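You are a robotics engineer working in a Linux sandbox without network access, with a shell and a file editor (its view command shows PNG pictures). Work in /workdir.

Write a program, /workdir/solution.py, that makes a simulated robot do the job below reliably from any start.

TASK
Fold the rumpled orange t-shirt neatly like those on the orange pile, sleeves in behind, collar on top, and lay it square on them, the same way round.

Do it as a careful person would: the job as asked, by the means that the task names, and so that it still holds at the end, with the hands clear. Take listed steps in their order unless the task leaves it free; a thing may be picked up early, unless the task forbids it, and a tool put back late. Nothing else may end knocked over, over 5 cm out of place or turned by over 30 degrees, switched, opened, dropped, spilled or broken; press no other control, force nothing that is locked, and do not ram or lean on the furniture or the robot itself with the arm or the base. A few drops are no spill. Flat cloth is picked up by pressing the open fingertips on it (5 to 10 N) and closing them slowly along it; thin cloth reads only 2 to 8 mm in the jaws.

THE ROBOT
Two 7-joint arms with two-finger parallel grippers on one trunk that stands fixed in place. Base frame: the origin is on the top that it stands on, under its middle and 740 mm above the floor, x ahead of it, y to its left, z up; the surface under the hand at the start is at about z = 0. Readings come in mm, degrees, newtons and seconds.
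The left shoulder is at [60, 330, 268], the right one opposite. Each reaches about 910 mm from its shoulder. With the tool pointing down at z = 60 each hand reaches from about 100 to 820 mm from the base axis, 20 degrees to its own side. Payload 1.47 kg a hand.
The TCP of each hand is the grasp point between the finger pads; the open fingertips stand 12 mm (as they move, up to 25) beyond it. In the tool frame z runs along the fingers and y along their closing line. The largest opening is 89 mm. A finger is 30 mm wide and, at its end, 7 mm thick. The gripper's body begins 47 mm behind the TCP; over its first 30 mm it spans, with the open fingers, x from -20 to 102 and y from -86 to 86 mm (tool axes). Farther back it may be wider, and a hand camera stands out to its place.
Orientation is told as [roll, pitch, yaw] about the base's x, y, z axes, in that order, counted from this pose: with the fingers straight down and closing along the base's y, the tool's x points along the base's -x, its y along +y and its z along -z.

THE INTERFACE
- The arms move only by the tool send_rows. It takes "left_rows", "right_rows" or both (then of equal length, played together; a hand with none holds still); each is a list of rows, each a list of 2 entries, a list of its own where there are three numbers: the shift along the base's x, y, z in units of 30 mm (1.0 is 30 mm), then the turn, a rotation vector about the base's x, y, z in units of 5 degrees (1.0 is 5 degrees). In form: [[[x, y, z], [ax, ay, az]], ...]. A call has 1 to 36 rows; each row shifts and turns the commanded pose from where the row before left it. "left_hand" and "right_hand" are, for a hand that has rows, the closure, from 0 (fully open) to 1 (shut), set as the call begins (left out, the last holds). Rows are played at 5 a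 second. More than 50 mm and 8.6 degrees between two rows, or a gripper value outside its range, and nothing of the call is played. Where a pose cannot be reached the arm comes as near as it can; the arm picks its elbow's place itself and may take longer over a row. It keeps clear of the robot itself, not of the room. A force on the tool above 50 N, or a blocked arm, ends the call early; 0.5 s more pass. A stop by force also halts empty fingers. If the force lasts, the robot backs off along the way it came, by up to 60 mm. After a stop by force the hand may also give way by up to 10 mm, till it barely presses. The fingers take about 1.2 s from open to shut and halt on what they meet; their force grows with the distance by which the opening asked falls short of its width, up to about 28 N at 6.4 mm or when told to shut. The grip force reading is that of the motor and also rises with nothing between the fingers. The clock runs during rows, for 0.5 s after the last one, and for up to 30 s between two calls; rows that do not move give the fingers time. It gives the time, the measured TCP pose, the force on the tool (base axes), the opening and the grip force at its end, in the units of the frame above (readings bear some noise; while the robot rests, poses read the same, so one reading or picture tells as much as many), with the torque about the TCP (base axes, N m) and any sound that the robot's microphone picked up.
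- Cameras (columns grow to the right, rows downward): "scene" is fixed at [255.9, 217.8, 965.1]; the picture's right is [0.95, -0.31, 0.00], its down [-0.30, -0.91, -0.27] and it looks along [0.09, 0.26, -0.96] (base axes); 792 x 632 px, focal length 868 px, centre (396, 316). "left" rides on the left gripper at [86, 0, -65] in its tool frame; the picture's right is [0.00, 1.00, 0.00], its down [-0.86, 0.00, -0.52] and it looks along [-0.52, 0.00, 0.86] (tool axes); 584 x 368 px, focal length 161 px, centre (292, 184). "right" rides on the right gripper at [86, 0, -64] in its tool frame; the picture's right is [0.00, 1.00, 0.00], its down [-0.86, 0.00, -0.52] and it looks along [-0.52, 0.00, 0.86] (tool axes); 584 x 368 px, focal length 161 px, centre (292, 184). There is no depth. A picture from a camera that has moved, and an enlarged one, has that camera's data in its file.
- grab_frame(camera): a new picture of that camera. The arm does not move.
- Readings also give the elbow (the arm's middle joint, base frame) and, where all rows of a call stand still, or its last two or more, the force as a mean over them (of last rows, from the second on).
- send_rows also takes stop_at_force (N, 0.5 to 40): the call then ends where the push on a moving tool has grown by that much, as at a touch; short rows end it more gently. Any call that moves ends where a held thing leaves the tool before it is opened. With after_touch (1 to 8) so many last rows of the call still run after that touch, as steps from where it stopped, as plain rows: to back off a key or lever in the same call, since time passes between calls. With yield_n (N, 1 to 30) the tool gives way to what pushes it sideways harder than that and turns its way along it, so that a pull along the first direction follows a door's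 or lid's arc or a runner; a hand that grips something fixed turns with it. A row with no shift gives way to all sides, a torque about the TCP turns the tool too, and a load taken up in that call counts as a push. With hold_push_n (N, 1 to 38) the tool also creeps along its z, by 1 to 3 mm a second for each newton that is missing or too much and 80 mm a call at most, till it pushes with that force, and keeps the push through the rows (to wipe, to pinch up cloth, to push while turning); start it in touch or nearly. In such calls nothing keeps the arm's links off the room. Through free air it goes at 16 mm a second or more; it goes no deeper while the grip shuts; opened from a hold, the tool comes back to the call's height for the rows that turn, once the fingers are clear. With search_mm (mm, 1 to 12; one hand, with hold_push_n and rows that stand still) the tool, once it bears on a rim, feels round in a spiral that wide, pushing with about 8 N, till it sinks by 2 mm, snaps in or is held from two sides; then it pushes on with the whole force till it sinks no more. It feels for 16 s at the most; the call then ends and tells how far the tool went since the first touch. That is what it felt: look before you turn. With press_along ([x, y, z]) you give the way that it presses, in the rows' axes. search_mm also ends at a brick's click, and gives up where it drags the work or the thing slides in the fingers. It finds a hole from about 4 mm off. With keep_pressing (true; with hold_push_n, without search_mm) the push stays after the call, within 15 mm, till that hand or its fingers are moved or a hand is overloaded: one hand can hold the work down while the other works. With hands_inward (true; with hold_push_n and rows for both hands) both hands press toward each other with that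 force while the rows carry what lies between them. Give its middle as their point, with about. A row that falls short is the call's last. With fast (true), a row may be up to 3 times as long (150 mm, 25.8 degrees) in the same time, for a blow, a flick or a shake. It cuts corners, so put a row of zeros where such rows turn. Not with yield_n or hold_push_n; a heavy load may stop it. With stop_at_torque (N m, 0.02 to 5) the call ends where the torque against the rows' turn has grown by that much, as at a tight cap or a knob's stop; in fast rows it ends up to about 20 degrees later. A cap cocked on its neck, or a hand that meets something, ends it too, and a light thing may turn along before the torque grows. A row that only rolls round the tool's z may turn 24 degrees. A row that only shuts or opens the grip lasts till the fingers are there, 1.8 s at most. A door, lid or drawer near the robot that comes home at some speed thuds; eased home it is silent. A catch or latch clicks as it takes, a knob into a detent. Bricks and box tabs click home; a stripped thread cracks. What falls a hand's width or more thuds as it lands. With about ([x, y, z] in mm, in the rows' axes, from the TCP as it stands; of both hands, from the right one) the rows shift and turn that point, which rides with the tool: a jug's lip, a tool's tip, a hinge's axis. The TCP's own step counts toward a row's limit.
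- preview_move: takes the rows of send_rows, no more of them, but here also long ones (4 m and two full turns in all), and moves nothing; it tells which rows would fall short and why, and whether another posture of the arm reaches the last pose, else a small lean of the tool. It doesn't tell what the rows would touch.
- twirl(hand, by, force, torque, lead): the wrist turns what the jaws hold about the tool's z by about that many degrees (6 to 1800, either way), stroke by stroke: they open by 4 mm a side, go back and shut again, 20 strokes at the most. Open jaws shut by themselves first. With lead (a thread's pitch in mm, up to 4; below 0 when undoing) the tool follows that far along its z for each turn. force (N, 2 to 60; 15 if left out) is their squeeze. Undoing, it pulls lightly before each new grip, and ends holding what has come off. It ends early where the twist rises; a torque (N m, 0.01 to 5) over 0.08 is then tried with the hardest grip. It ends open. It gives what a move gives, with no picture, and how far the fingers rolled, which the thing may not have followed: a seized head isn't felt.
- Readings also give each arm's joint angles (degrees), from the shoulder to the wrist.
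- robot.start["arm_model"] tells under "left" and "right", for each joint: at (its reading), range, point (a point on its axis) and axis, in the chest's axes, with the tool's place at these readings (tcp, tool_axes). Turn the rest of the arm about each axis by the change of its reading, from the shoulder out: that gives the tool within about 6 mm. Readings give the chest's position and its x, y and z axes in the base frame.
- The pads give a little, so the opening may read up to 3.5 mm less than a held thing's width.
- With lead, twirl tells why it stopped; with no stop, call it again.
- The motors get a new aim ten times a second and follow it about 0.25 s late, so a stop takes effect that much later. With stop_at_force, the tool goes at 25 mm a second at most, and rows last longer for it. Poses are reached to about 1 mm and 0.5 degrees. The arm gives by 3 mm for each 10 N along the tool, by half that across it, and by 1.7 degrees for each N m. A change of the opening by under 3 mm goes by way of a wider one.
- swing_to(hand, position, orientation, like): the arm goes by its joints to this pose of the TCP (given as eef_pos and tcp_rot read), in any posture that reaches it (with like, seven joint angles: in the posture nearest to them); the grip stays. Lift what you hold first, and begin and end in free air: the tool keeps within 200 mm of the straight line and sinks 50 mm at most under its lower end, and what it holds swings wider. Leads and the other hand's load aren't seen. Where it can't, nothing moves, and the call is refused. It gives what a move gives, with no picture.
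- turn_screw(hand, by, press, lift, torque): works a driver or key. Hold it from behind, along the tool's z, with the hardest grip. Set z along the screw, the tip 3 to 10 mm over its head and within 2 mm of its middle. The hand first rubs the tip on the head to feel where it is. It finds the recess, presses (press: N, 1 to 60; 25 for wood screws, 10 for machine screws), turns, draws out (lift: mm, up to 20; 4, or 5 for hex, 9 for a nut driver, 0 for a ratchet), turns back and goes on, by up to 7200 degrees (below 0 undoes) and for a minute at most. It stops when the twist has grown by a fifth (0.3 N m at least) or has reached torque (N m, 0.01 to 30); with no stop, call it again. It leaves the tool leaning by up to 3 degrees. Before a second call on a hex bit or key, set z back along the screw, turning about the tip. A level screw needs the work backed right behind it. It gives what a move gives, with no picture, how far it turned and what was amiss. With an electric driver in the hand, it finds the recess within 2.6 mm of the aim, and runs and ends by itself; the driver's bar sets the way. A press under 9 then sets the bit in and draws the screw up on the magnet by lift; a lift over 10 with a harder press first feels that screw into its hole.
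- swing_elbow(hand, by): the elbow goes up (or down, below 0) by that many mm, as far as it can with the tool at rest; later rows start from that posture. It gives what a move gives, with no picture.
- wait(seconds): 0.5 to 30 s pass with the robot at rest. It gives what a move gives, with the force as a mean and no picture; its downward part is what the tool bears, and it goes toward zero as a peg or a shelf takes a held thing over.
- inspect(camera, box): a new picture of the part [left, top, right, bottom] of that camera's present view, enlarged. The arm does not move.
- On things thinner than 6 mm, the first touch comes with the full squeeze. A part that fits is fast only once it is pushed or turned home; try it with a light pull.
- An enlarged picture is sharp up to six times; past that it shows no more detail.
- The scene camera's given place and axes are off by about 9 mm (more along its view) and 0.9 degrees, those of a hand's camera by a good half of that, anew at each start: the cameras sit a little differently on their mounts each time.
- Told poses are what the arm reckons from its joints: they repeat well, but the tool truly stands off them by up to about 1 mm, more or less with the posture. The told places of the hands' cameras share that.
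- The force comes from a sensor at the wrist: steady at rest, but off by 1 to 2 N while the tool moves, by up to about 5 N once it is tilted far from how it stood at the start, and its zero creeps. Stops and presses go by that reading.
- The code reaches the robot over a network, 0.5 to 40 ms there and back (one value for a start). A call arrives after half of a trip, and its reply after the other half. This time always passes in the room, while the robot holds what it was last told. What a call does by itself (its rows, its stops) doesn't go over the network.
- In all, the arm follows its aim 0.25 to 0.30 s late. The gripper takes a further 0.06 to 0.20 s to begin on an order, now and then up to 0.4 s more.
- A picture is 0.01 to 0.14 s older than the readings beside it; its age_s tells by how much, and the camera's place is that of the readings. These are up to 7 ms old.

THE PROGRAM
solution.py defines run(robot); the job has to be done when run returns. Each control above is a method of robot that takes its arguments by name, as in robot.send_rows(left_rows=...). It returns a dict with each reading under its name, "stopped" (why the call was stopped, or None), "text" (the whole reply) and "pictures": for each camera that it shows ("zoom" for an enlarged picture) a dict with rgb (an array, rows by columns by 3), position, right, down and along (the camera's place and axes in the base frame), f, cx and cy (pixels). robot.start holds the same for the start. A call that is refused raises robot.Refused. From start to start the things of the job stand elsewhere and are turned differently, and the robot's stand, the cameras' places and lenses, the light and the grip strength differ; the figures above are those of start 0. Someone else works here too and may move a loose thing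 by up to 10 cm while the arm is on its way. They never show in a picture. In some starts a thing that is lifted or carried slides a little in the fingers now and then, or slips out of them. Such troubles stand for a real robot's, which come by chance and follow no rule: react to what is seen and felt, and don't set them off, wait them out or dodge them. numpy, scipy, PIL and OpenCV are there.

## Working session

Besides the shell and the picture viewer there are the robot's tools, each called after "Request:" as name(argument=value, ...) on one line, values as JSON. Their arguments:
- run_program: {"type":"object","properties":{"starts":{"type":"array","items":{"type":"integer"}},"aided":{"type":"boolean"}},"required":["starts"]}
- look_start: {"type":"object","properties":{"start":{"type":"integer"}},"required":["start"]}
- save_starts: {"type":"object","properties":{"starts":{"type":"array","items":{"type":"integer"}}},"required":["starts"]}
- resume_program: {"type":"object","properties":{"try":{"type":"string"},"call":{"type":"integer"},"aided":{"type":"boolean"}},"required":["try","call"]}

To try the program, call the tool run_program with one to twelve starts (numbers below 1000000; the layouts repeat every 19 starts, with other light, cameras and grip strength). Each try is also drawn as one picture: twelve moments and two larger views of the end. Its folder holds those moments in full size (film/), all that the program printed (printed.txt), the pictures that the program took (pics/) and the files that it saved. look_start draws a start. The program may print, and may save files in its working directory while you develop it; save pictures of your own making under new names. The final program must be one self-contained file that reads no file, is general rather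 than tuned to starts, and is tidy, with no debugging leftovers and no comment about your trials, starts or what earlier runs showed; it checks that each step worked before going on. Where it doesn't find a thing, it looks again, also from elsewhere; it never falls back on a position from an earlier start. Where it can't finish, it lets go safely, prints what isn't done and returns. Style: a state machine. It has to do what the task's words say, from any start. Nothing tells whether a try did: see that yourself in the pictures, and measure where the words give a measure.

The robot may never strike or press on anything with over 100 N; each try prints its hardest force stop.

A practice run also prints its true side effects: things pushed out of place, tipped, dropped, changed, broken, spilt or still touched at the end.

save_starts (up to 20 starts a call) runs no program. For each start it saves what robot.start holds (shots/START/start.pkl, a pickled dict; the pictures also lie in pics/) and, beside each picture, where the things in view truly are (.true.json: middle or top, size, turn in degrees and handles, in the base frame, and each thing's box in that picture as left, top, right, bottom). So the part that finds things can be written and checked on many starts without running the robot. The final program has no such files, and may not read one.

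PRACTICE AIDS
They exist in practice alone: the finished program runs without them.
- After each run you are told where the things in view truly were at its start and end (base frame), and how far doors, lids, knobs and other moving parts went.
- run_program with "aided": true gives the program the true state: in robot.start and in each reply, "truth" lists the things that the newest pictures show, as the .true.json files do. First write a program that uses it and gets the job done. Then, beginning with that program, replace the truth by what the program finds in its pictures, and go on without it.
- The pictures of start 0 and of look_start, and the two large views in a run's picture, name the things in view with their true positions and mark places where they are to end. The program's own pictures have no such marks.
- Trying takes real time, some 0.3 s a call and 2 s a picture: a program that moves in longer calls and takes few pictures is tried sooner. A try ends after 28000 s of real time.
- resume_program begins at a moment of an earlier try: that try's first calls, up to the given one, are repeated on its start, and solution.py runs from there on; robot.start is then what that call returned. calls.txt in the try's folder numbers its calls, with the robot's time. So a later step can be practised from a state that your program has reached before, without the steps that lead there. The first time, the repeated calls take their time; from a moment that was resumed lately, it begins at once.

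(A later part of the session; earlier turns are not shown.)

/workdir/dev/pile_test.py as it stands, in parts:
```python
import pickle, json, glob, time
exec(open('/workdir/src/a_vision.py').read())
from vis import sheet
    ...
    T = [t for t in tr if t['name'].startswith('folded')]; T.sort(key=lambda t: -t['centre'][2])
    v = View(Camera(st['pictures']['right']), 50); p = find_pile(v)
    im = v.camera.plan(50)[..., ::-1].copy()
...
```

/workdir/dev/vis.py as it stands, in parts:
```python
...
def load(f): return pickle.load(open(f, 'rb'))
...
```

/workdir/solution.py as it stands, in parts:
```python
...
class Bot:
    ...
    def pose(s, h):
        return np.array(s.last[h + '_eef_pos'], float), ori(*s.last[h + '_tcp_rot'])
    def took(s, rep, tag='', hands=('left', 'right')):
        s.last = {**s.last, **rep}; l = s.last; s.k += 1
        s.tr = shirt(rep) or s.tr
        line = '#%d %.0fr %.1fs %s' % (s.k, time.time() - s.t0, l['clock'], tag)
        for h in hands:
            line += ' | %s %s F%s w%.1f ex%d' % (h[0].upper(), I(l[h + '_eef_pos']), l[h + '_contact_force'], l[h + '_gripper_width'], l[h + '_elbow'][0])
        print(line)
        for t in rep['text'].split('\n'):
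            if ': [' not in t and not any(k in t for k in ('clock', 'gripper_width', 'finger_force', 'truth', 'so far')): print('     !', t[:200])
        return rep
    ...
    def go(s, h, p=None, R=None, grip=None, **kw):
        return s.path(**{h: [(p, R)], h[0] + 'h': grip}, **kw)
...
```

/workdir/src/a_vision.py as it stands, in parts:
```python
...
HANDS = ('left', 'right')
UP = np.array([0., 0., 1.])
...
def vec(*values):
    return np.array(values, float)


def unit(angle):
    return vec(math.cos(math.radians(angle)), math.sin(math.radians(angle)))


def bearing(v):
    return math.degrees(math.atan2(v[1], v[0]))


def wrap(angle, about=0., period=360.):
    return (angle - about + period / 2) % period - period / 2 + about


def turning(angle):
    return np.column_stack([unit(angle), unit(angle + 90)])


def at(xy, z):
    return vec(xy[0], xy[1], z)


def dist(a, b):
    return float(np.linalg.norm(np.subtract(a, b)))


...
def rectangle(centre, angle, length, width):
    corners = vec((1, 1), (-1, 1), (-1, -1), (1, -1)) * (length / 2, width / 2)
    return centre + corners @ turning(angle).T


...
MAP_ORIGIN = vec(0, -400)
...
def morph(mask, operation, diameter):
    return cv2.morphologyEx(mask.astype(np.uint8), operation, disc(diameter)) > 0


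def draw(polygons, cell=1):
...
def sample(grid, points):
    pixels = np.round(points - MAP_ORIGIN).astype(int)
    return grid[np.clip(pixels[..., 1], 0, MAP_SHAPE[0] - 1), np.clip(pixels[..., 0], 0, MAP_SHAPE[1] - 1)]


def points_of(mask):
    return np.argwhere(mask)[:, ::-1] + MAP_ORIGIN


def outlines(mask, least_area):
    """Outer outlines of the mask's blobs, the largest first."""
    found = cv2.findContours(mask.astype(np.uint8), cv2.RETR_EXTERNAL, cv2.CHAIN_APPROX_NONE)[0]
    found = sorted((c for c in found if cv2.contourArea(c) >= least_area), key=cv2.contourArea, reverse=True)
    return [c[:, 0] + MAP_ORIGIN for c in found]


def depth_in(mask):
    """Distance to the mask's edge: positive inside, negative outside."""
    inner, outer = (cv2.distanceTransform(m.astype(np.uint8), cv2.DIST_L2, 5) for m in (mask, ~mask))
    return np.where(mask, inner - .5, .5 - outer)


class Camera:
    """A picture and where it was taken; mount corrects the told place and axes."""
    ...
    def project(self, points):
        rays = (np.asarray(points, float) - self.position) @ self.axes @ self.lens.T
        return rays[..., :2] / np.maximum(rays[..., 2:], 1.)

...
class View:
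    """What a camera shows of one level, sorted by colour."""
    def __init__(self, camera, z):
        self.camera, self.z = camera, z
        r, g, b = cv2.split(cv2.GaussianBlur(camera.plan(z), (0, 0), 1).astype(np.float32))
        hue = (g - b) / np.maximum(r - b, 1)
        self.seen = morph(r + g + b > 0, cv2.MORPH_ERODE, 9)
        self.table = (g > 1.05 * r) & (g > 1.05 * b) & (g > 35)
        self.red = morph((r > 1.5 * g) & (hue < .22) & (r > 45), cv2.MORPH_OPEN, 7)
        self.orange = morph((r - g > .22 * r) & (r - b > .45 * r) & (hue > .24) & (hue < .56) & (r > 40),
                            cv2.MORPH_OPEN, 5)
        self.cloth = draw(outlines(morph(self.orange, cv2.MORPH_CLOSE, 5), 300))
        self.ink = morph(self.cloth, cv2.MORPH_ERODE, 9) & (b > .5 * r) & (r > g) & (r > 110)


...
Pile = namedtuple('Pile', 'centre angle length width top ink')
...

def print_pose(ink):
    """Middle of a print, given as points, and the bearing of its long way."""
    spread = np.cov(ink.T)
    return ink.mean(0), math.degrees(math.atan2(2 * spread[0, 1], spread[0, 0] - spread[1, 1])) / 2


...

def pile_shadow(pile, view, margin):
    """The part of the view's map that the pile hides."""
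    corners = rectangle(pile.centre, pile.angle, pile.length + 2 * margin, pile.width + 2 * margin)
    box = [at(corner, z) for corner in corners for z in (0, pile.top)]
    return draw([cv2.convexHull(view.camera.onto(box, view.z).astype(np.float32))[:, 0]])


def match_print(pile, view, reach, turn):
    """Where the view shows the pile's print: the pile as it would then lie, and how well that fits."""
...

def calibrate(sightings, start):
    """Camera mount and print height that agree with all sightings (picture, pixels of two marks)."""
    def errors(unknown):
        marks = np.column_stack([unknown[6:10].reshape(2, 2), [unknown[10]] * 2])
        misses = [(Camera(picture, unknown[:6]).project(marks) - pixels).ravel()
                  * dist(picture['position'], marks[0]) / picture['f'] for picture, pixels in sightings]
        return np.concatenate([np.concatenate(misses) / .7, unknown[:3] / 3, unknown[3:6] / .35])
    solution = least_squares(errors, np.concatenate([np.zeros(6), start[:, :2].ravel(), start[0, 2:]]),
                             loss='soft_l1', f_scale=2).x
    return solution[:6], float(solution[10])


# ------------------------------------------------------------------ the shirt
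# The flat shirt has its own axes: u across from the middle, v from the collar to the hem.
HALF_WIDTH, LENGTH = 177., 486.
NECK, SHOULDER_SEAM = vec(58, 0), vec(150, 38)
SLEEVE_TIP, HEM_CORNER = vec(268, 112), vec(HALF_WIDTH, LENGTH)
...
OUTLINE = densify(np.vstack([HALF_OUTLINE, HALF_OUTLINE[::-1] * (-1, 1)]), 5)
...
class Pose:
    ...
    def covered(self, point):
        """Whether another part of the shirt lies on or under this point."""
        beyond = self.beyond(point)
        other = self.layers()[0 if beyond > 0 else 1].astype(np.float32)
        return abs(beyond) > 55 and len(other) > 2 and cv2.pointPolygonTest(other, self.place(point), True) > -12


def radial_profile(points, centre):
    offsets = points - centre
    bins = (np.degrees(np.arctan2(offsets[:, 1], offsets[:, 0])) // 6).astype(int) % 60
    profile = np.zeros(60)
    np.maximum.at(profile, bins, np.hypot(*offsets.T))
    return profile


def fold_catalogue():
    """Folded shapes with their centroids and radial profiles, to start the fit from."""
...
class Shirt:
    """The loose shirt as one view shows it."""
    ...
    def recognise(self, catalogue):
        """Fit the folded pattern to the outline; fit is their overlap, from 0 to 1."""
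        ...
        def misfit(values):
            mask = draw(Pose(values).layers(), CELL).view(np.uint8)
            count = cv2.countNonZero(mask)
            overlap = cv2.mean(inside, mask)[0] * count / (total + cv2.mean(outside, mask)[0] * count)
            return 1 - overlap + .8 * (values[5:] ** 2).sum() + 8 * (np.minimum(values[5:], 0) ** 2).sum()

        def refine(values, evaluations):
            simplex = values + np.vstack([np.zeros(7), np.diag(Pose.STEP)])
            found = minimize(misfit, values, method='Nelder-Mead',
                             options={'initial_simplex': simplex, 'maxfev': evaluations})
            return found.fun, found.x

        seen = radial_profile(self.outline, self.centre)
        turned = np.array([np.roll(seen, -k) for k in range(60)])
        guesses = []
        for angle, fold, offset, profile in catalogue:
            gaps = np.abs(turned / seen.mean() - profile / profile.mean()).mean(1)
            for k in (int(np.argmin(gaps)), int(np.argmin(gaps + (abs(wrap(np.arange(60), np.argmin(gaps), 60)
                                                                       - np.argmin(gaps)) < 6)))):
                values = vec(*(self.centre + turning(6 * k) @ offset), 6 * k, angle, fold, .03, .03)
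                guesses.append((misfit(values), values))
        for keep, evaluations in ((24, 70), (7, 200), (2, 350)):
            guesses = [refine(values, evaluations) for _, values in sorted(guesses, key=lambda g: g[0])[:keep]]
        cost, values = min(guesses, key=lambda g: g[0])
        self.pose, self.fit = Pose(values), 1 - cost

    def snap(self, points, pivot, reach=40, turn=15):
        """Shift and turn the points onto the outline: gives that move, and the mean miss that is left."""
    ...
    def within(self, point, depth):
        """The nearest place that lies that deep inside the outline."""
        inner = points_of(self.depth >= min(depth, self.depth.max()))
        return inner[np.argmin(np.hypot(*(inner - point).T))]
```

View /workdir/pics/b.jpg

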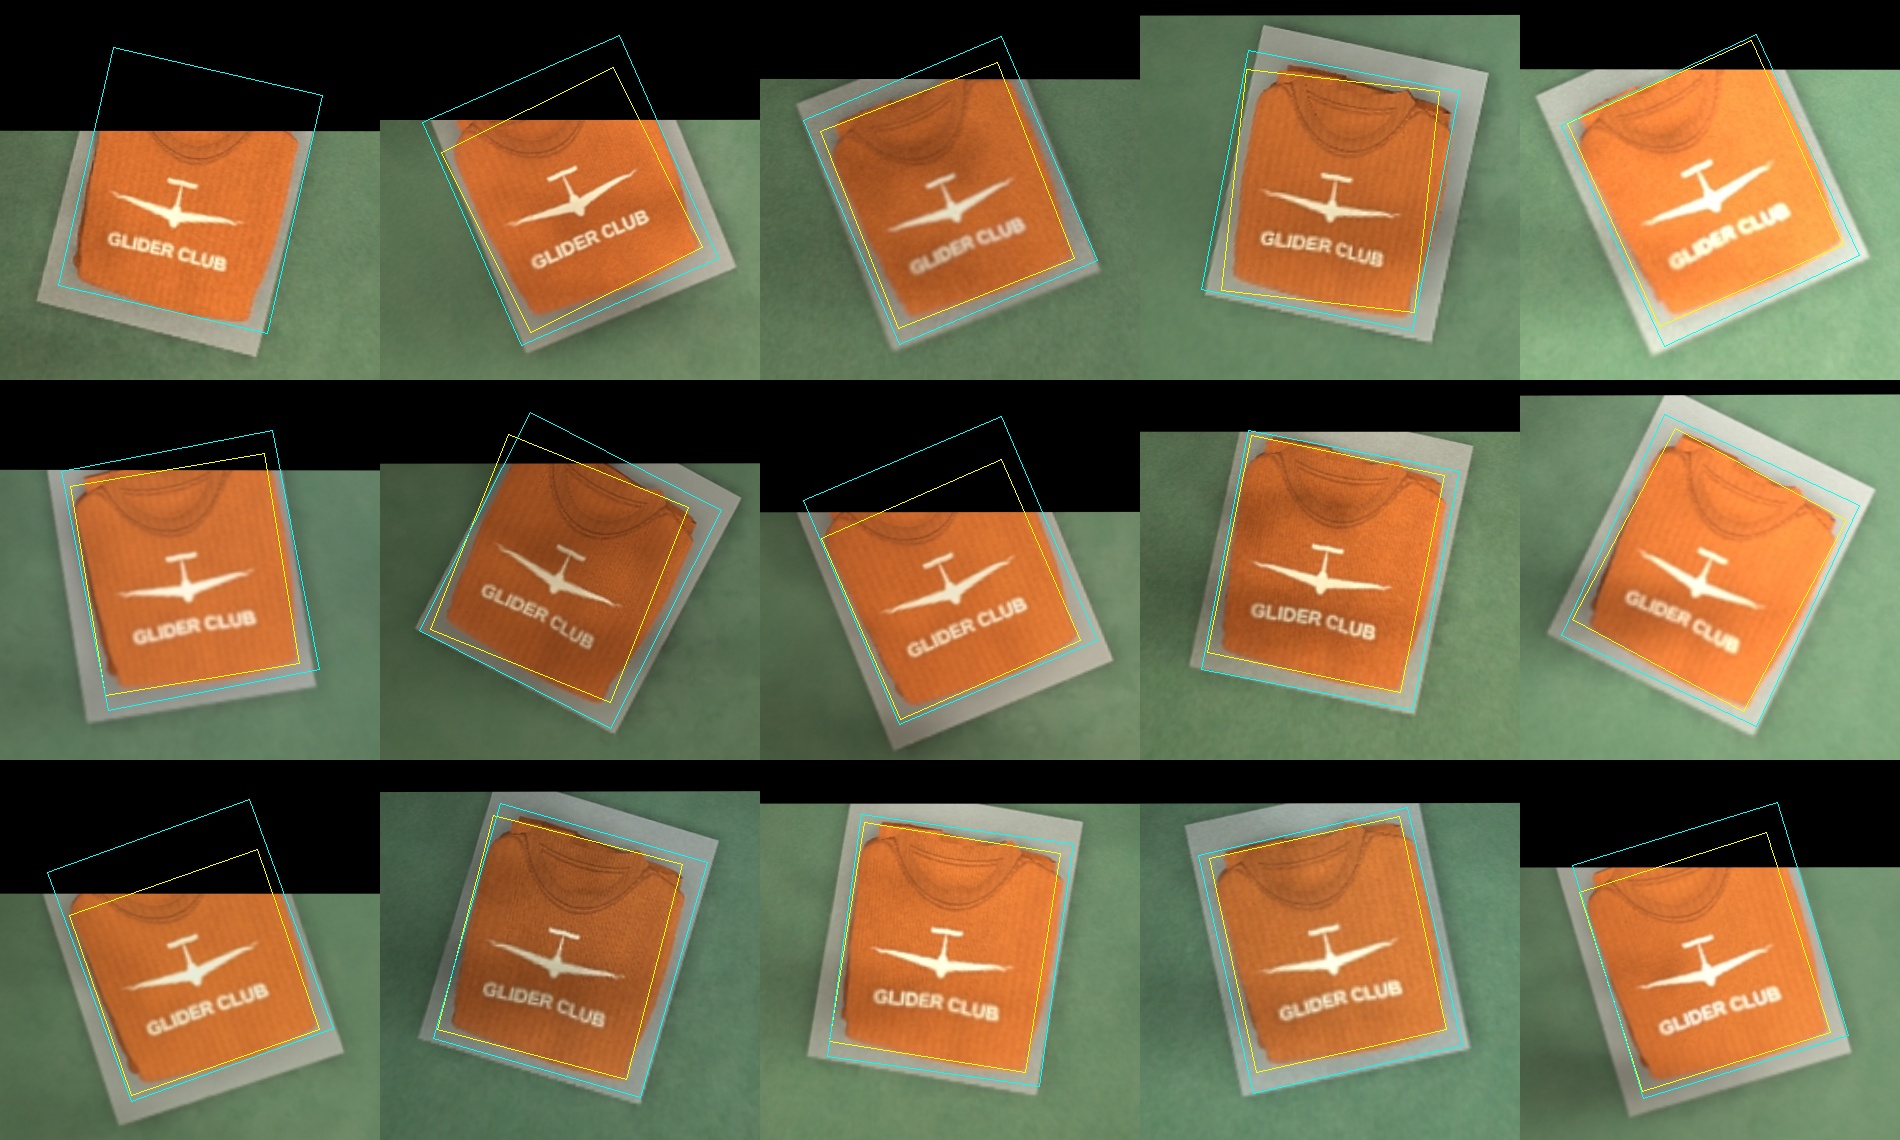

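```bash
cd /workdir/src && python3 - <<'E'
s = open('a_vision.py').read()
old = s[s.index("def print_pose(ink):"):s.index("def pile_shadow(")]
new = '''def edge_bearing(outline, guess):
    """Bearing of a rectangle's sides, from the parts of its outline that run straight."""
    chords = np.roll(outline, -60, axis=0) - outline
    bearings = wrap(np.degrees(np.arctan2(chords[:, 1], chords[:, 0])), guess, 90)
    return float(np.median(bearings[abs(bearings - guess) < 12])) if (abs(bearings - guess) < 12).any() else guess


def find_pile(view):
    """The most rectangular orange thing that shows a whole print."""
    best, best_fill = None, .85
    for outline in outlines(view.cloth, 25000):
        blob = draw([outline])
        ink, body = points_of(view.ink & blob), points_of(blob)
        if len(ink) < 600:
            continue
        angle = bearing(np.linalg.eigh(np.cov(ink.T))[1][:, 0])
        if (ink.mean(0) - body.mean(0)) @ unit(angle) < 0:
            angle += 180
        angle = wrap(edge_bearing(outline, angle))
        low, high = np.percentile(body @ turning(angle), [3, 97], axis=0)
        length, width = (high - low) / .94
        fill = len(body) / (length * width)
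        if fill > best_fill and 160 < width < 300 and 180 < length < 330:
            centre = turning(angle) @ vec((low[0] + high[0]) / 2, ink.mean(0) @ unit(angle + 90))
            best = Pile(centre, angle, length, width, view.z, (ink - centre) @ turning(angle))
            best_fill = fill
    return best


def print_middle(view, pile):
    """The weighted middle of the pile's print, to a fraction of a mm."""
    near = morph(draw([cv2.convexHull(np.float32(pile.centre + pile.ink @ turning(pile.angle).T))[:, 0]]),
                 cv2.MORPH_DILATE, 17) & morph(view.cloth, cv2.MORPH_ERODE, 9)
    weights = np.clip((view.paleness[near] - np.median(view.paleness[near]) - .08) / .4, 0, 1)
    return at(weights @ points_of(near) / weights.sum(), view.z)


'''
s = s.replace(old, new)
s = s.replace("        self.ink = morph(self.cloth, cv2.MORPH_ERODE, 9) & (b > .5 * r) & (r > g) & (r > 110)",
 "        self.paleness = b / np.maximum(r, 1)\n        self.ink = morph(self.cloth, cv2.MORPH_ERODE, 9) & (self.paleness > .5) & (r > g) & (r > 110)")
old = s[s.index("def calibrate("):s.index("# ------------------------------------------------------------------ the shirt")]
new = '''def calibrate(sightings):
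    """The camera's mount and the height of a mark, from sightings (camera, mark) made from all sides."""
    def errors(unknown):
        misses = [Camera(camera.picture, unknown[:6]).project(unknown[6:]) - camera.project(mark)
                  for camera, mark in sightings]
        scales = [[dist(camera.position, mark) / camera.picture['f']] for camera, mark in sightings]
        return np.concatenate([(np.array(misses) * scales).ravel() / .6, unknown[:3] / 3, unknown[3:6] / .35])
    solution = least_squares(errors, vec(*np.zeros(6), *sightings[0][1]), loss='soft_l1', f_scale=2).x
    return solution[:6], float(solution[8])


'''
s = s.replace(old, new)
old = s[s.index("        seen = radial_profile(self.outline, self.centre)"):s.index("        for keep, evaluations in")]
new = '''        seen = radial_profile(self.outline, self.centre)
        turned = np.array([np.roll(seen, -k) for k in range(60)]) / seen.mean()
        guesses = []
        for angle, fold, offset, profile in catalogue:
            gaps = np.abs(turned - profile / profile.mean()).mean(1)
            dips = np.flatnonzero((gaps <= np.roll(gaps, 1)) & (gaps <= np.roll(gaps, -1)))
            for k in dips[np.argsort(gaps[dips])[:2]]:
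                values = vec(*(self.centre + turning(6 * k) @ offset), 6 * k, angle, fold, .03, .03)
                guesses.append((misfit(values), values))
'''
s = s.replace(old, new)
open('a_vision.py', 'w').write(s)
E
cat > b_arms.py <<'E'


# ------------------------------------------------------------------ the arms

SHOULDER = {'left': vec(60, 330, 268), 'right': vec(60, -330, 268)}
FULL_OPENING = 89.
EMPTY = 1.                   # jaws that read less hold nothing
STILL = [[0, 0, 0], [0, 0, 0]]

Aim = namedtuple('Aim', 'tip heading tilt roll', defaults=(0., 0.))
Aim.__doc__ = """Where the fingertips go. The jaws close across the heading; tilt swings the fingers
along it and is changed as reach demands; roll swings them to its left."""


class Setback(Exception):
    """A step did not work out, and the job has to be taken up again from a fresh look."""


class Hopeless(Exception):
    """The job cannot be finished."""


def azimuth(hand, point):
    return bearing(np.asarray(point)[:2] - SHOULDER[hand][:2])


def span(hand, point):
    return dist(np.asarray(point)[:2], SHOULDER[hand][:2])


def tool_axes(heading, tilt, roll):
    angles = np.stack(np.broadcast_arrays(heading, roll, np.negative(tilt)), -1)
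    return Rotation.from_euler('ZXY', angles, degrees=True).as_matrix() * (1, -1, -1)


def tip_offset(axes):
    """From the TCP to the lowest edge of the nearly shut fingertips."""
    return 23 * axes[..., 2] - 12 * axes[..., 0] * np.clip(6 * axes[..., 2:, 0], -1, 1)


def tool_pose(hand, aim):
    """TCP and axes for an aim, tilted so that the arm neither stretches out nor backs its elbow into the wall."""
    tilts = aim.tilt + np.arange(-70., 71.)
    axes = tool_axes(aim.heading, tilts, aim.roll)
    tcps, fingers = aim.tip - tip_offset(axes), axes[..., 2]
    flange = tcps - 247 * fingers - SHOULDER[hand]
    aside = flange - fingers * (flange * fingers).sum(1, keepdims=True)
    wrist = flange - 76 * aside / np.linalg.norm(aside, axis=1, keepdims=True)
    reach = np.linalg.norm(wrist, axis=1)
    upper_arm = np.degrees(np.arctan2(np.hypot(wrist[:, 0], wrist[:, 1]), wrist[:, 2])
                           - np.arccos(np.clip((298 ** 2 + reach ** 2 - 351 ** 2) / (2 * 298 * reach), -1, 1)))
    cost = (abs(tilts - aim.tilt) + 3 * np.maximum(0, reach - 606) + 10 * np.maximum(0, -22 - upper_arm)
            + np.maximum(0, 190 - reach))
    best = int(np.argmin(cost))
    return tcps[best], axes[best]


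def blend(a, b, share):
    return Aim(*(p + share * (q - p) for p, q in zip(a, b)))


class Arms:
    """Both arms, with their grippers and cameras."""

    def __init__(self, robot):
        self.robot, self.readings = robot, dict(robot.start)
        self.shut = set()
        self.mount = {hand: np.zeros(6) for hand in HANDS}
        self.first = {hand: (robot.start['pictures'][hand], *self.pose(hand)) for hand in HANDS}

    def pose(self, hand):
        turn = Rotation.from_euler('xyz', self.readings[hand + '_tcp_rot'], degrees=True).as_matrix()
        return vec(*self.readings[hand + '_eef_pos']), turn * (-1, 1, -1)

    def aim(self, hand):
        tcp, axes = self.pose(hand)
        heading, roll, pitch = Rotation.from_matrix(axes * (1, -1, -1)).as_euler('ZXY', degrees=True)
        return Aim(tcp + tip_offset(axes), wrap(heading, azimuth(hand, tcp)), -pitch, roll)

    def tip(self, hand):
        return self.aim(hand).tip

    def shifted(self, hand, *offsets):
        """Aims at these offsets from where the hand is now."""
        aim = self.aim(hand)
        return [aim._replace(tip=aim.tip + offset) for offset in offsets]

    def holds(self, hand):
        return hand in self.shut and self.readings[hand + '_gripper_width'] > EMPTY

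    def send(self, rows, openings=None, **options):
        """Play rows, as many calls as it takes; gives why they stopped early, if they did."""
        for hand, opening in (openings or {}).items():
            options[hand + '_hand'] = 1 - opening / FULL_OPENING
            (self.shut.discard if opening else self.shut.add)(hand)
        for first in range(0, len(next(iter(rows.values()))), 36):
            reply = self.robot.send_rows(**{hand + '_rows': r[first:first + 36] for hand, r in rows.items()},
                                         **options)
            self.readings.update(reply)
            if reply['stopped']:
                return reply['stopped']
        return None

    def rows_for(self, ways, pace):
        aims = {hand: self.aim(hand) for hand in ways}
        poses = {hand: self.pose(hand) for hand in ways}
        rows = {hand: [] for hand in ways}
        for leg in zip(*ways.values()):
            goals = dict(zip(ways, leg))
            count = max(math.ceil(max(dist(goals[hand].tip, aims[hand].tip) / pace,
                                      dist(goals[hand][1:], aims[hand][1:]) / 8, 1)) for hand in ways)
            for share in np.arange(1, count + 1) / count:
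                reached = {hand: tool_pose(hand, blend(aims[hand], goals[hand], share)) for hand in ways}
                steps = {hand: (reached[hand][0] - poses[hand][0],
                                Rotation.from_matrix(reached[hand][1] @ poses[hand][1].T).as_rotvec(degrees=True))
                         for hand in ways}
                parts = max(math.ceil(max(np.linalg.norm(shift) / 49, np.linalg.norm(turn) / 8.5, 1))
                            for shift, turn in steps.values())
                for hand, (shift, turn) in steps.items():
                    rows[hand] += [[(shift / parts / 30).tolist(), (turn / parts / 5).tolist()]] * parts
                poses = reached
            aims = goals
        return rows

    def move(self, pace=42, rest=0, openings=None, **ways):
        """Take each hand through its list of aims, pace mm to a row, and check that it all went well."""
        rows = {hand: r + [STILL] * rest for hand, r in self.rows_for(ways, pace).items()}
        stopped = self.send(rows, openings)
        for hand in sorted(self.shut):
            if not self.holds(hand):
                raise Setback(f'the cloth slipped from the {hand} hand')
        for hand, way in ways.items():
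            if dist(self.tip(hand), way[-1].tip) > 15:
                raise Setback(f'the {hand} hand fell short: {stopped}')

    def open(self, hands, opening):
        self.send({hand: [STILL] for hand in hands}, dict.fromkeys(hands, opening))

    def pinch(self, opening=38, **spots):
        """Press the open fingertips on the cloth at each aim, and close them along it."""
        def above(heights):
            return {hand: [spot._replace(tip=spot.tip + height * UP) for height in heights]
                    for hand, spot in spots.items()}
        clear = max(90., min(self.tip(hand)[2] for hand in spots) / 2)
        self.move(openings=dict.fromkeys(spots, opening), **above([clear, 45, 9]))
        self.send({hand: [STILL] * 5 for hand in spots}, hold_push_n=6)
        self.send({hand: [STILL] for hand in spots}, dict.fromkeys(spots, 0), hold_push_n=6)
        for hand in spots:
            if not self.holds(hand):
                raise Setback(f'the {hand} hand caught no cloth')

    def stretch(self, most, slack):
        """Draw the hands apart until the cloth is taut, then ease off; gives their distance."""
        along = self.tip('left') - self.tip('right')
        along /= np.linalg.norm(along)
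        ways = {'left': self.shifted('left', along * most / 2), 'right': self.shifted('right', -along * most / 2)}
        self.send(self.rows_for(ways, 5), stop_at_force=1.6)
        return dist(self.tip('left'), self.tip('right')) - slack

    def release(self, away, hands=HANDS, opening=24):
        """Let go of cloth that lies on something, and back off without lifting it."""
        self.open(hands, opening)
        self.move(pace=30, **{hand: self.shifted(hand, at(8 * away, 12), at(22 * away, 80)) for hand in hands})

    def picture(self, hand, points=None):
        """A picture by that hand's camera, enlarged to the points if any are given."""
        if points is None:
            return Camera(self.robot.grab_frame(camera=hand)['pictures'][hand], self.mount[hand])
        first, first_tcp, first_axes = self.first[hand]
        tcp, axes = self.pose(hand)
        pixels = Camera(first).project(first_tcp + (np.asarray(points) - tcp) @ axes @ first_axes.T)
        size = vec(*first['rgb'].shape[1::-1])
        low = np.clip(pixels.min(0), 0, size - 40)
        box = [*low, *np.clip(pixels.max(0), low + 40, size)]
        reply = self.robot.inspect(camera=hand, box=[int(edge) for edge in box])
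        return Camera(reply['pictures']['zoom'], self.mount[hand])
E
cat > c_job.py <<'E'


# ------------------------------------------------------------------- the job

OVERVIEW = Aim(vec(437, 499, 564), 15, 22)      # the left hand looks down on the folding place
ASIDE = {'left': Aim(vec(380, 690, 420), 45), 'right': Aim(vec(380, -330, 300), 0)}
FOLDING_PLACE = [(x, y, 0) for x in (110, 640) for y in (170, 790)]
LANE = 440.                  # x along which the shirt is drawn out
NEAREST = 212.               # least x for the right hand before the left arm's foot
RIGHT_REACH = 825.
FOLDED_WIDTH = 205.
MOST_STEPS = 45


def around(centre, z, radius):
    return [at(corner, z) for corner in rectangle(centre, 0, 2 * radius, 2 * radius)]


def grasp(hand, point, heading, z=0.):
    """An aim at the point, as near to the heading (or its reverse) as the arm's reach allows."""
    straight = azimuth(hand, point)
    freedom = np.interp(span(hand, point), (700, 760, 820), (90, 40, 22))
    return Aim(at(point, z), np.clip(wrap(heading, straight + 10, 180), straight - freedom, straight + freedom))


def straight_edge(points, along):
    """A robust line through the points: where it is at each place along the given bearing, and its bearing."""
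    s, t = (points @ turning(along)).T
    slope, offset = least_squares(lambda p: p[0] * (s - s.mean()) + p[1] - t, (0, np.median(t)),
                                  loss='soft_l1', f_scale=1.5).x
    return turning(along) @ vec(s.mean(), offset), along + math.degrees(math.atan(slope))


class Strip:
    """A shirt that lies face down with its far side folded over, in axes along that fold."""

    def __init__(self, shirt, guess):
        local = (shirt.outline - shirt.centre) @ turning(guess)
        first, last = local[:, 0].min(), local[:, 0].max()
        far = (local[:, 1] < -30) & (local[:, 0] > first + 60) & (local[:, 0] < last - 35)
        if far.sum() < 100:
            raise Setback('there is no long fold to be seen')
        self.origin, self.angle = straight_edge(shirt.outline[far], guess)
        self.outline = self.local(shirt.outline)
        self.waviness = float(np.percentile(abs(self.outline[far, 1]), 90))
        top = self.outline[(self.outline[:, 1] > 20) & (self.outline[:, 1] < 190), 0].min()
        collar = OUTLINE[(abs(OUTLINE[:, 0]) < 85) & (OUTLINE[:, 1] < 40)]
        middle = self.table(vec(top, FOLDED_WIDTH / 2))
        move, self.collar_miss = shirt.snap(middle + collar[:, ::-1] @ turning(self.angle).T, middle)
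        self.origin = self.table(vec(self.local(move(middle))[0], 0))
        self.outline = self.local(shirt.outline)
        self.collar = float(self.local(move(middle))[1])
        hem = self.outline[(self.outline[:, 0] > 300) & (self.outline[:, 1] > 30) & (self.outline[:, 1] < 170)]
        self.length = float(np.median(hem[:, 0])) if len(hem) else 0.

    def local(self, points):
        """Distances from the collar toward the hem, and from the far fold toward the robot."""
        return (points - self.origin) @ turning(self.angle)

    def table(self, points):
        return self.origin + points @ turning(self.angle).T

    def sides(self, first, last):
        """Far and near edge between these distances from the collar."""
        across = self.outline[(self.outline[:, 0] > first) & (self.outline[:, 0] < last), 1]
        far, near = across[across < 100], across[across >= 100]
        if not len(far) or not len(near):
            raise Setback('the shirt is shorter than it should be')
        return float(np.median(far)), float(np.median(near))

    def top_at(self, across):
        return float(self.outline[abs(self.outline[:, 1] - across) < 3, 0].min(initial=100))


class Job:
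    """The state machine: each state does one step and gives the state that follows."""

    def __init__(self, robot):
        self.arms = Arms(robot)
        self.catalogue = fold_catalogue()
        self.pile = self.shirt = self.clearance = self.grip = self.axis = None
        self.table_edge = None
        self.turns = self.placings = 0

    def run(self):
        state = self.survey
        for _ in range(MOST_STEPS):
            try:
                state = state()
            except (Setback, self.arms.robot.Refused) as trouble:
                print(f'{state.__name__}: {trouble}')
                state = self.recover
            except Hopeless as trouble:
                return self.give_up(trouble)
            if state is None:
                return print('The shirt lies folded on the pile.')
        return self.give_up('too many steps went wrong')

    def give_up(self, reason):
        try:
            self.put_down()
            self.withdraw()
        except (Setback, self.arms.robot.Refused):
            self.arms.open(HANDS, FULL_OPENING)
        print(f'Not done: the shirt does not lie neatly folded on the pile ({reason}).')

    # ---- looking

    def over_pile(self, hand, heading, height, tilt=10):
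        """An aim that puts the hand's camera straight above the pile."""
        axes = tool_axes(heading, tilt, 0)
        return Aim(at(self.pile.centre, self.pile.top + height) - axes @ vec(86, 0, -65) + tip_offset(axes),
                   heading, tilt)

    def pile_view(self, hand, z, radius=190):
        return View(self.arms.picture(hand, around(self.pile.centre, z, radius)), z)

    def withdraw(self):
        """Both hands go up to where they look from, clear of everything."""
        ways = {'left': [OVERVIEW], 'right': [ASIDE['right']]}
        if self.pile:
            ways['right'] = [self.over_pile('right', azimuth('right', self.pile.centre), 390, 28)]
        if any(self.arms.tip(hand)[2] < 60 for hand in HANDS):
            self.arms.move(**{hand: self.arms.shifted(hand, 70 * UP) for hand in HANDS})
        self.arms.move(pace=48, openings=dict.fromkeys(HANDS, FULL_OPENING), **ways)

    def sight_print(self, hand):
        view = self.pile_view(hand, self.pile.top)
        pile, score = match_print(self.pile, view, 110, 15)
        return [(view.camera, print_middle(view, pile))] if score > .75 else []

    def circle_pile(self, hand, first, last):
        """Sightings of the print from all round, near and far."""
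        sightings = []
        for turn, height in zip(np.linspace(first, last, 4), (290, 400, 290, 400)):
            self.arms.move(pace=48, **{hand: [self.over_pile(hand, azimuth(hand, self.pile.centre) + turn, height)]})
            sightings += self.sight_print(hand)
        return sightings

    def survey(self):
        """Find the pile, set both hand cameras true on its print, and map what is in the way."""
        arms = self.arms
        arms.move(pace=48, left=[OVERVIEW])
        for place in ((430, 30, 330), (400, -120, 430), (330, 100, 430)):
            arms.move(right=[Aim(vec(*place), azimuth('right', place) + 120, 10)])
            self.pile = find_pile(View(arms.picture('right'), 40))
            if self.pile:
                break
        else:
            raise Hopeless('no pile of folded shirts is to be seen')
        sightings = {'right': self.circle_pile('right', 135, -135)}
        arms.move(pace=48, right=[ASIDE['right']])
        sightings['left'] = self.sight_print('left') + self.circle_pile('left', 135, -135)
        if min(map(len, sightings.values())) < 3:
            raise Setback('the print on the pile was not seen from all sides')
        heights = []
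        for hand in HANDS:
            arms.mount[hand], height = calibrate(sightings[hand])
            heights.append(height)
        arms.move(pace=48, left=[OVERVIEW])
        self.withdraw()
        pile = find_pile(self.pile_view('right', float(np.mean(heights)), 280))
        if not pile:
            raise Setback('the pile could not be measured')
        self.pile = pile
        table = View(arms.picture('left'), 0).table[int(300 - MAP_ORIGIN[1]):int(700 - MAP_ORIGIN[1])]
        self.table_edge = float(np.flatnonzero(table.mean(0) > .2).max(initial=0) + MAP_ORIGIN[0])
        return self.assess

    def follow_pile(self, hand):
        """Note where the pile is now; tells whether its print was seen."""
        pile, score = match_print(self.pile, self.pile_view(hand, self.pile.top, 240), 120, 30)
        if score > .8 and (dist(pile.centre, self.pile.centre) > 6 or abs(pile.angle - self.pile.angle) > 3):
            self.pile = pile
        return score > .8

    def find_shirt(self, camera):
        view = View(camera, 3)
        shadow = pile_shadow(self.pile, view, 14)
        found = outlines(morph(view.cloth & ~shadow, cv2.MORPH_OPEN, 7), 2500)
        if not found:
            return None, view
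        hidden = shadow | ~view.seen
        hidden[:, int(self.table_edge + 6 - MAP_ORIGIN[0]):] = True
        return Shirt(view, found[0], hidden), view

    def look(self):
        """Clear the view and find the shirt: at the folding place, else anywhere on the table."""
        self.withdraw()
        self.follow_pile('right')
        for hand, part in (('left', FOLDING_PLACE), ('left', None), ('right', None)):
            shirt, view = self.find_shirt(self.arms.picture(hand, part))
            if shirt and (part is None or sample(morph(view.seen, cv2.MORPH_ERODE, 7), shirt.outline).mean() > .93):
                if hand == 'left':
                    self.clearance = -depth_in(view.red)
                self.shirt = shirt
                return shirt
        return None

    # ---- spreading the shirt

    def side_grip(self, side, across):
        """Shoulder and hem of one side, that far from the middle, if the hands can take them singly."""
        shirt, pose = self.shirt, self.shirt.pose
        mirror = vec(side, 1)
        shoulder = vec(across, np.interp(across, (NECK[0], SHOULDER_SEAM[0]), (0, SHOULDER_SEAM[1])) + 18) * mirror
        corner = HEM_CORNER * mirror
        if pose.covered(shoulder) or pose.covered(corner):
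            return None
        to_table, miss = shirt.local(vec(side * 80, 15), 130)
        top = shirt.within(to_table(shoulder), 14)
        tip = pose.place(corner)
        outward = tip - pose.place(corner - vec(60, 80) * mirror)
        outward /= np.linalg.norm(outward)
        tip = shirt.corner(tip, outward)
        bottom = shirt.within(tip - 22 * outward, 11)
        if miss > 6 or span('right', top) > RIGHT_REACH or not 50 < bearing(bottom - top) < 125:
            return None
        if max(top[0], bottom[0]) > self.table_edge - 8:
            return None
        return top, bottom

    def fold_line(self, side):
        """The two ends of the line on which that side of a flat shirt is folded."""
        shirt, mirror = self.shirt, vec(side, 1)
        near_collar, collar_miss = shirt.local(vec(side * 30, 10), 125)
        near_hem, hem_miss = shirt.local(HEM_CORNER * mirror, 130)
        if collar_miss > 3.5 or hem_miss > 3.5:
            return None
        return near_collar(vec(122, 43) * mirror), near_hem(vec(117, LENGTH - 18) * mirror)

    def loose_end(self):
        """A free hem corner if the shirt's shape is clear, else its most outlying tip; with the way out."""
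        shirt, pose = self.shirt, self.shirt.pose
        on_table = shirt.outline[shirt.outline[:, 0] < self.table_edge - 5]
        if shirt.fit > .88:
            for side in (1, -1):
                corner = HEM_CORNER * (side, 1)
                outward = pose.place(corner) - pose.place(corner - (60 * side, 80))
                outward /= np.linalg.norm(outward)
                tip = shirt.corner(pose.place(corner), outward)
                if (not pose.covered(corner) and dist(tip, pose.place(corner)) < 45 and tip[0] < self.table_edge + 5
                        and sample(self.clearance, tip) > 10):
                    return tip, outward
        scores = np.hypot(*(on_table - shirt.centre).T) - 3 * np.maximum(0, 30 - sample(self.clearance, on_table))
        tip = on_table[np.argmax(scores)]
        return tip, (tip - shirt.centre) / dist(tip, shirt.centre)

    def assess(self):
        """Look at the shirt and choose the step that brings it nearest to lying flat, face up."""
        shirt = self.look()
        if shirt is None:
            return self.take_from_pile
        if shirt.area > 75000:
            shirt.recognise(self.catalogue)
        if shirt.fit > .9 and self.turns < 4:
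            sides = sorted((1, -1), key=lambda side: shirt.pose.place(vec(side * 150, 150))[0])
            for side in sides:
                self.grip = self.side_grip(side, 142)
                if self.grip is None:
                    continue
                self.turns += 1
                face_up = len(shirt.ink) > 1200 and side == sides[0] and shirt.area > 130000
                line = self.fold_line(side) if face_up else None
                if line:
                    self.grip = line
                    return self.fold_far_side
                return self.turn_over
        tip, outward = self.loose_end()
        self.grip = grasp('left', shirt.within(tip - 22 * outward, 12), bearing(outward))
        return self.shake_out

    def take_from_pile(self):
        """The shirt is on the pile, or lost."""
        if self.follow_pile('right') and not self.placings:
            raise Hopeless('the shirt is nowhere to be seen')
        pile = self.pile
        corner = pile.centre + turning(pile.angle) @ vec(-80, 70)
        self.grip = grasp('left', corner, pile.angle, pile.top + 15)
        self.arms.move(right=[ASIDE['right']])
        return self.shake_out

    def draw_out(self):
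        """Hang the shirt from the left hand and lay it out long, its lowest tip toward the right hand."""
        arms = self.arms
        pile = rectangle(self.pile.centre, self.pile.angle, self.pile.length, self.pile.width)
        start = max(270., pile[:, 1].max() + 60)
        tip = arms.tip('left')
        way = [vec(tip[0], tip[1], max(tip[2], 130)), vec(LANE, max(start, (tip[1] + start) / 2), max(tip[2], 450)),
               vec(LANE, start, 610)]
        arms.move(rest=2, left=[Aim(point, azimuth('left', point)) for point in way])
        way = [vec(LANE, start, 590), vec(LANE, 740, 590 - (740 - start) * .92)]
        arms.move(pace=36, left=[Aim(point, azimuth('left', point)) for point in way])

    def shake_out(self):
        """Lift the shirt by one end; if it comes out long, the right hand takes the other."""
        arms = self.arms
        self.turns = 0
        if span('left', self.grip.tip) < 900 and dist(self.grip.tip[:2], arms.tip('right')[:2]) < 300:
            arms.move(right=[ASIDE['right']])
        arms.pinch(left=self.grip)
        self.draw_out()
        arms.move(right=[Aim(vec(400, 120, 300), 55, 25)], openings={'right': FULL_OPENING})
        shirt, _ = self.find_shirt(arms.picture('right', [(x, y, 0) for x in (250, 630) for y in (200, 650)]))
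        if shirt is None:
            raise Setback('the hanging end was not seen')
        lying = shirt.outline[shirt.outline[:, 0] < self.table_edge - 5]
        tip = lying[np.argmax(np.hypot(*(lying - arms.tip('left')[:2]).T))]
        outward = tip - points_of(shirt.mask & draw([rectangle(tip, 0, 140, 140)])).mean(0)
        outward /= np.linalg.norm(outward)
        point = shirt.within(tip - 20 * outward, 12)
        if span('right', point) < RIGHT_REACH:
            self.grip = grasp('right', point, bearing(outward))
            return self.spread
        arms.move(left=arms.shifted('left', vec(0, 10, 50 - arms.tip('left')[2])), right=[ASIDE['right']])
        arms.release(vec(0, 1), ['left'], 40)
        arms.move(left=[Aim(at(point, 200), azimuth('left', point))])
        self.grip = grasp('left', point, bearing(outward))
        return self.shake_out

    def hang(self, right, left, most):
        """Raise the shirt between the hands to these points and draw it taut; gives the hands' distance."""
        arms = self.arms
        ways = {}
        for hand, goal in (('left', left), ('right', right)):
            aim = arms.aim(hand)
            ways[hand] = [Aim(at(aim.tip + .25 * (goal - aim.tip), max(aim.tip[2], 140)), (aim.heading + 80) / 2),
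                          Aim(goal, 80)]
        arms.move(pace=38, **ways)
        return arms.stretch(most, 12)

    def lay(self, end, axis, width, drop):
        """Lower the hanging shirt away from the robot, so that it lies down without sliding."""
        along, forward = unit(axis), unit(axis - 90)
        steps = [(drop, drop + 30), (drop, drop - 8), (40, 45), (0, 12)]
        right = [at(end - back * forward, z) for back, z in steps]
        self.arms.move(pace=34, right=[Aim(point, 75) for point in right],
                       left=[Aim(point + at(width * along, 0), 82) for point in right])
        self.arms.release(forward)

    def spread(self):
        """Stretch the shirt between its two ends and lay it down."""
        arms = self.arms
        arms.pinch(right=self.grip)
        apart = dist(arms.tip('left'), arms.tip('right')) - 10
        end, axis = vec(self.table_edge - 25, 205), 96
        middle = end - 345 * unit(axis - 90) + 280 * unit(axis)
        half = apart / 2 * unit(axis)
        width = self.hang(at(middle - half, 380), at(middle + half, 380), 620 - apart)
        self.lay(end + max(0, 560 - width) / 2 * unit(axis), axis, width, 345)
        return self.assess

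    def free_place(self, held, top):
        """Where the right hand is to lay the shirt down, and its axis: clear of the pile and other laundry."""
        pile = self.pile
        from_pile = -depth_in(draw([rectangle(pile.centre, pile.angle, pile.length + 10, pile.width + 10)]))
        pattern = OUTLINE[OUTLINE[:, 0] <= held] - (held, top)
        options = []
        for axis in range(88, 104, 2):
            for y in range(230, 330, 4):
                end = vec(self.table_edge - 20 + min(0, axis - 90) * 8, y)
                points = end + pattern @ turning(axis - 90).T
                cost = (max(0, 60 - sample(from_pile, points).min()) ** 2
                        + 3 * max(0, 25 - sample(self.clearance, points).min()) ** 2 + 3 * (axis - 92) ** 2 + y / 10)
                options.append((cost, axis, end))
        return min(options, key=lambda option: option[0])[1:]

    def turn_by(self, held, top):
        """Take shoulder and hem, let the shirt hang from them, and lay it down other side up."""
        arms = self.arms
        shoulder, hem = self.grip
        heading = bearing(hem - shoulder)
        arms.pinch(right=grasp('right', shoulder, heading), left=grasp('left', hem, heading))
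        axis, end = self.free_place(held, top)
        drop = min(365., (end[0] - NEAREST) / unit(axis - 90)[0])
        start = end - drop * unit(axis - 90)
        width = self.hang(at(start + 15 * unit(axis), 410), at(start + 410 * unit(axis), 410), 110)
        if not 385 < width < 485:
            raise Setback(f'shoulder and hem are {width:.0f} mm apart')
        self.lay(end, axis, width, drop)
        self.axis = axis

    def turn_over(self):
        self.turn_by(145, 50)
        return self.assess

    # ---- folding it

    def fold_far_side(self):
        """Turned over along its fold line, the shirt lands face down with that side on its back."""
        self.turn_by(100, 38)
        return self.fold_near_side

    def look_at_strip(self):
        shirt = self.look()
        if shirt is None or len(shirt.ink) > 400:
            raise Setback('the shirt does not lie face down')
        strip = Strip(shirt, self.axis)
        self.axis = strip.angle
        if strip.waviness > 9 or strip.collar_miss > 4 or not 460 < strip.length < 510:
            raise Setback('the shirt does not lie straight')
        if abs(strip.collar - FOLDED_WIDTH / 2) > 16:
            raise Setback('the collar is not in the middle')
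        return shirt, strip

    def fold_near_side(self):
        """Carry the near sleeve and hem corner over onto the back."""
        arms = self.arms
        shirt, strip = self.look_at_strip()
        along, forward = unit(strip.angle), unit(strip.angle - 90)
        cuff = shirt.corner(strip.table(vec(SLEEVE_TIP[1], strip.collar + SLEEVE_TIP[0])), unit(strip.angle + 105))
        corner = shirt.corner(strip.table(vec(strip.length, strip.collar + HALF_WIDTH)), unit(strip.angle + 45))
        if abs(strip.local(cuff)[1] - strip.collar - SLEEVE_TIP[0]) > 35:
            raise Setback('the near sleeve is not spread')
        if abs(strip.local(corner)[1] - FOLDED_WIDTH / 2 - HALF_WIDTH) > 25:
            raise Setback('the hem is not spread')
        sleeve, hem = cuff + 13 * forward + 3 * along, corner + 5 * forward - 21 * along
        width = (FOLDED_WIDTH + 2 * strip.collar) / 2
        sleeve_way = 2 * (strip.local(sleeve)[1] - width) - 39
        hem_way = 2 * (strip.local(hem)[1] - width) - 31
        arms.pinch(36, right=grasp('right', sleeve, strip.angle - 5), left=grasp('left', hem, strip.angle))
        right = [(10, 35), (.47 * sleeve_way, .56 * sleeve_way), (.67 * sleeve_way, .45 * sleeve_way),
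                 (.86 * sleeve_way, .29 * sleeve_way), (sleeve_way, 28)]
        left = [(6, 25, 0), (hem_way, hem_way + 12, 10), (hem_way - 14, 60, 20), (hem_way - 10, 35, 28),
                (hem_way, 20, 28)]
        arms.move(pace=22, right=[Aim(at(sleeve + s * forward, z), strip.angle - 12) for s, z in right],
                  left=[Aim(at(hem + s * forward, z), strip.angle, 0, roll) for s, z, roll in left])
        arms.open(HANDS, 21)
        arms.move(pace=30, left=arms.shifted('left', at(22 * forward, 10), at(42 * forward, 80)),
                  right=arms.shifted('right', at(30 * forward, 0), at(45 * forward, 70)))
        return self.lay_on_pile

    def abreast(self, stations, apart):
        """Aims for both hands, side by side at the stations (middle, heading, roll)."""
        return {'left': [Aim(middle + at(apart / 2 * unit(heading), 0), min(heading, azimuth('left', middle) + 150),
                             0, roll) for middle, heading, roll in stations],
                'right': [Aim(middle - at(apart / 2 * unit(heading), 0), heading, 14, roll)
                          for middle, heading, roll in stations]}

    def lay_on_pile(self):
        """Lift the strip by its shoulders, lay its lower half on the pile and the upper half back over it."""
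        arms = self.arms
        shirt, strip = self.look_at_strip()
        edges = [strip.sides(first, first + 70) for first in range(50, 420, 70)]
        widths = [near - far for far, near in edges]
        if max(widths) > FOLDED_WIDTH + 25 or min(widths) < FOLDED_WIDTH - 25:
            raise Setback(f'the strip is {min(widths):.0f} to {max(widths):.0f} mm wide')
        far, near = strip.sides(35, 75)
        heading = strip.angle - 90
        spots = {hand: strip.table(vec(strip.top_at(across) + 12, across))
                 for hand, across in (('left', far + 12), ('right', near - 12))}
        arms.move(left=[Aim(at(spots['left'], 300), heading)], right=[Aim(at(spots['right'] - (20, 60), 200), heading, 14)])
        arms.pinch(44, left=Aim(at(spots['left'], 4), heading), right=Aim(at(spots['right'], 4), heading, 14))
        apart = dist(*spots.values())
        middle = (spots['left'] + spots['right']) / 2
        high = self.pile.top + 470
        arms.move(pace=32, **self.abreast([(at(middle + 25 * unit(strip.angle), 100), heading, 0),
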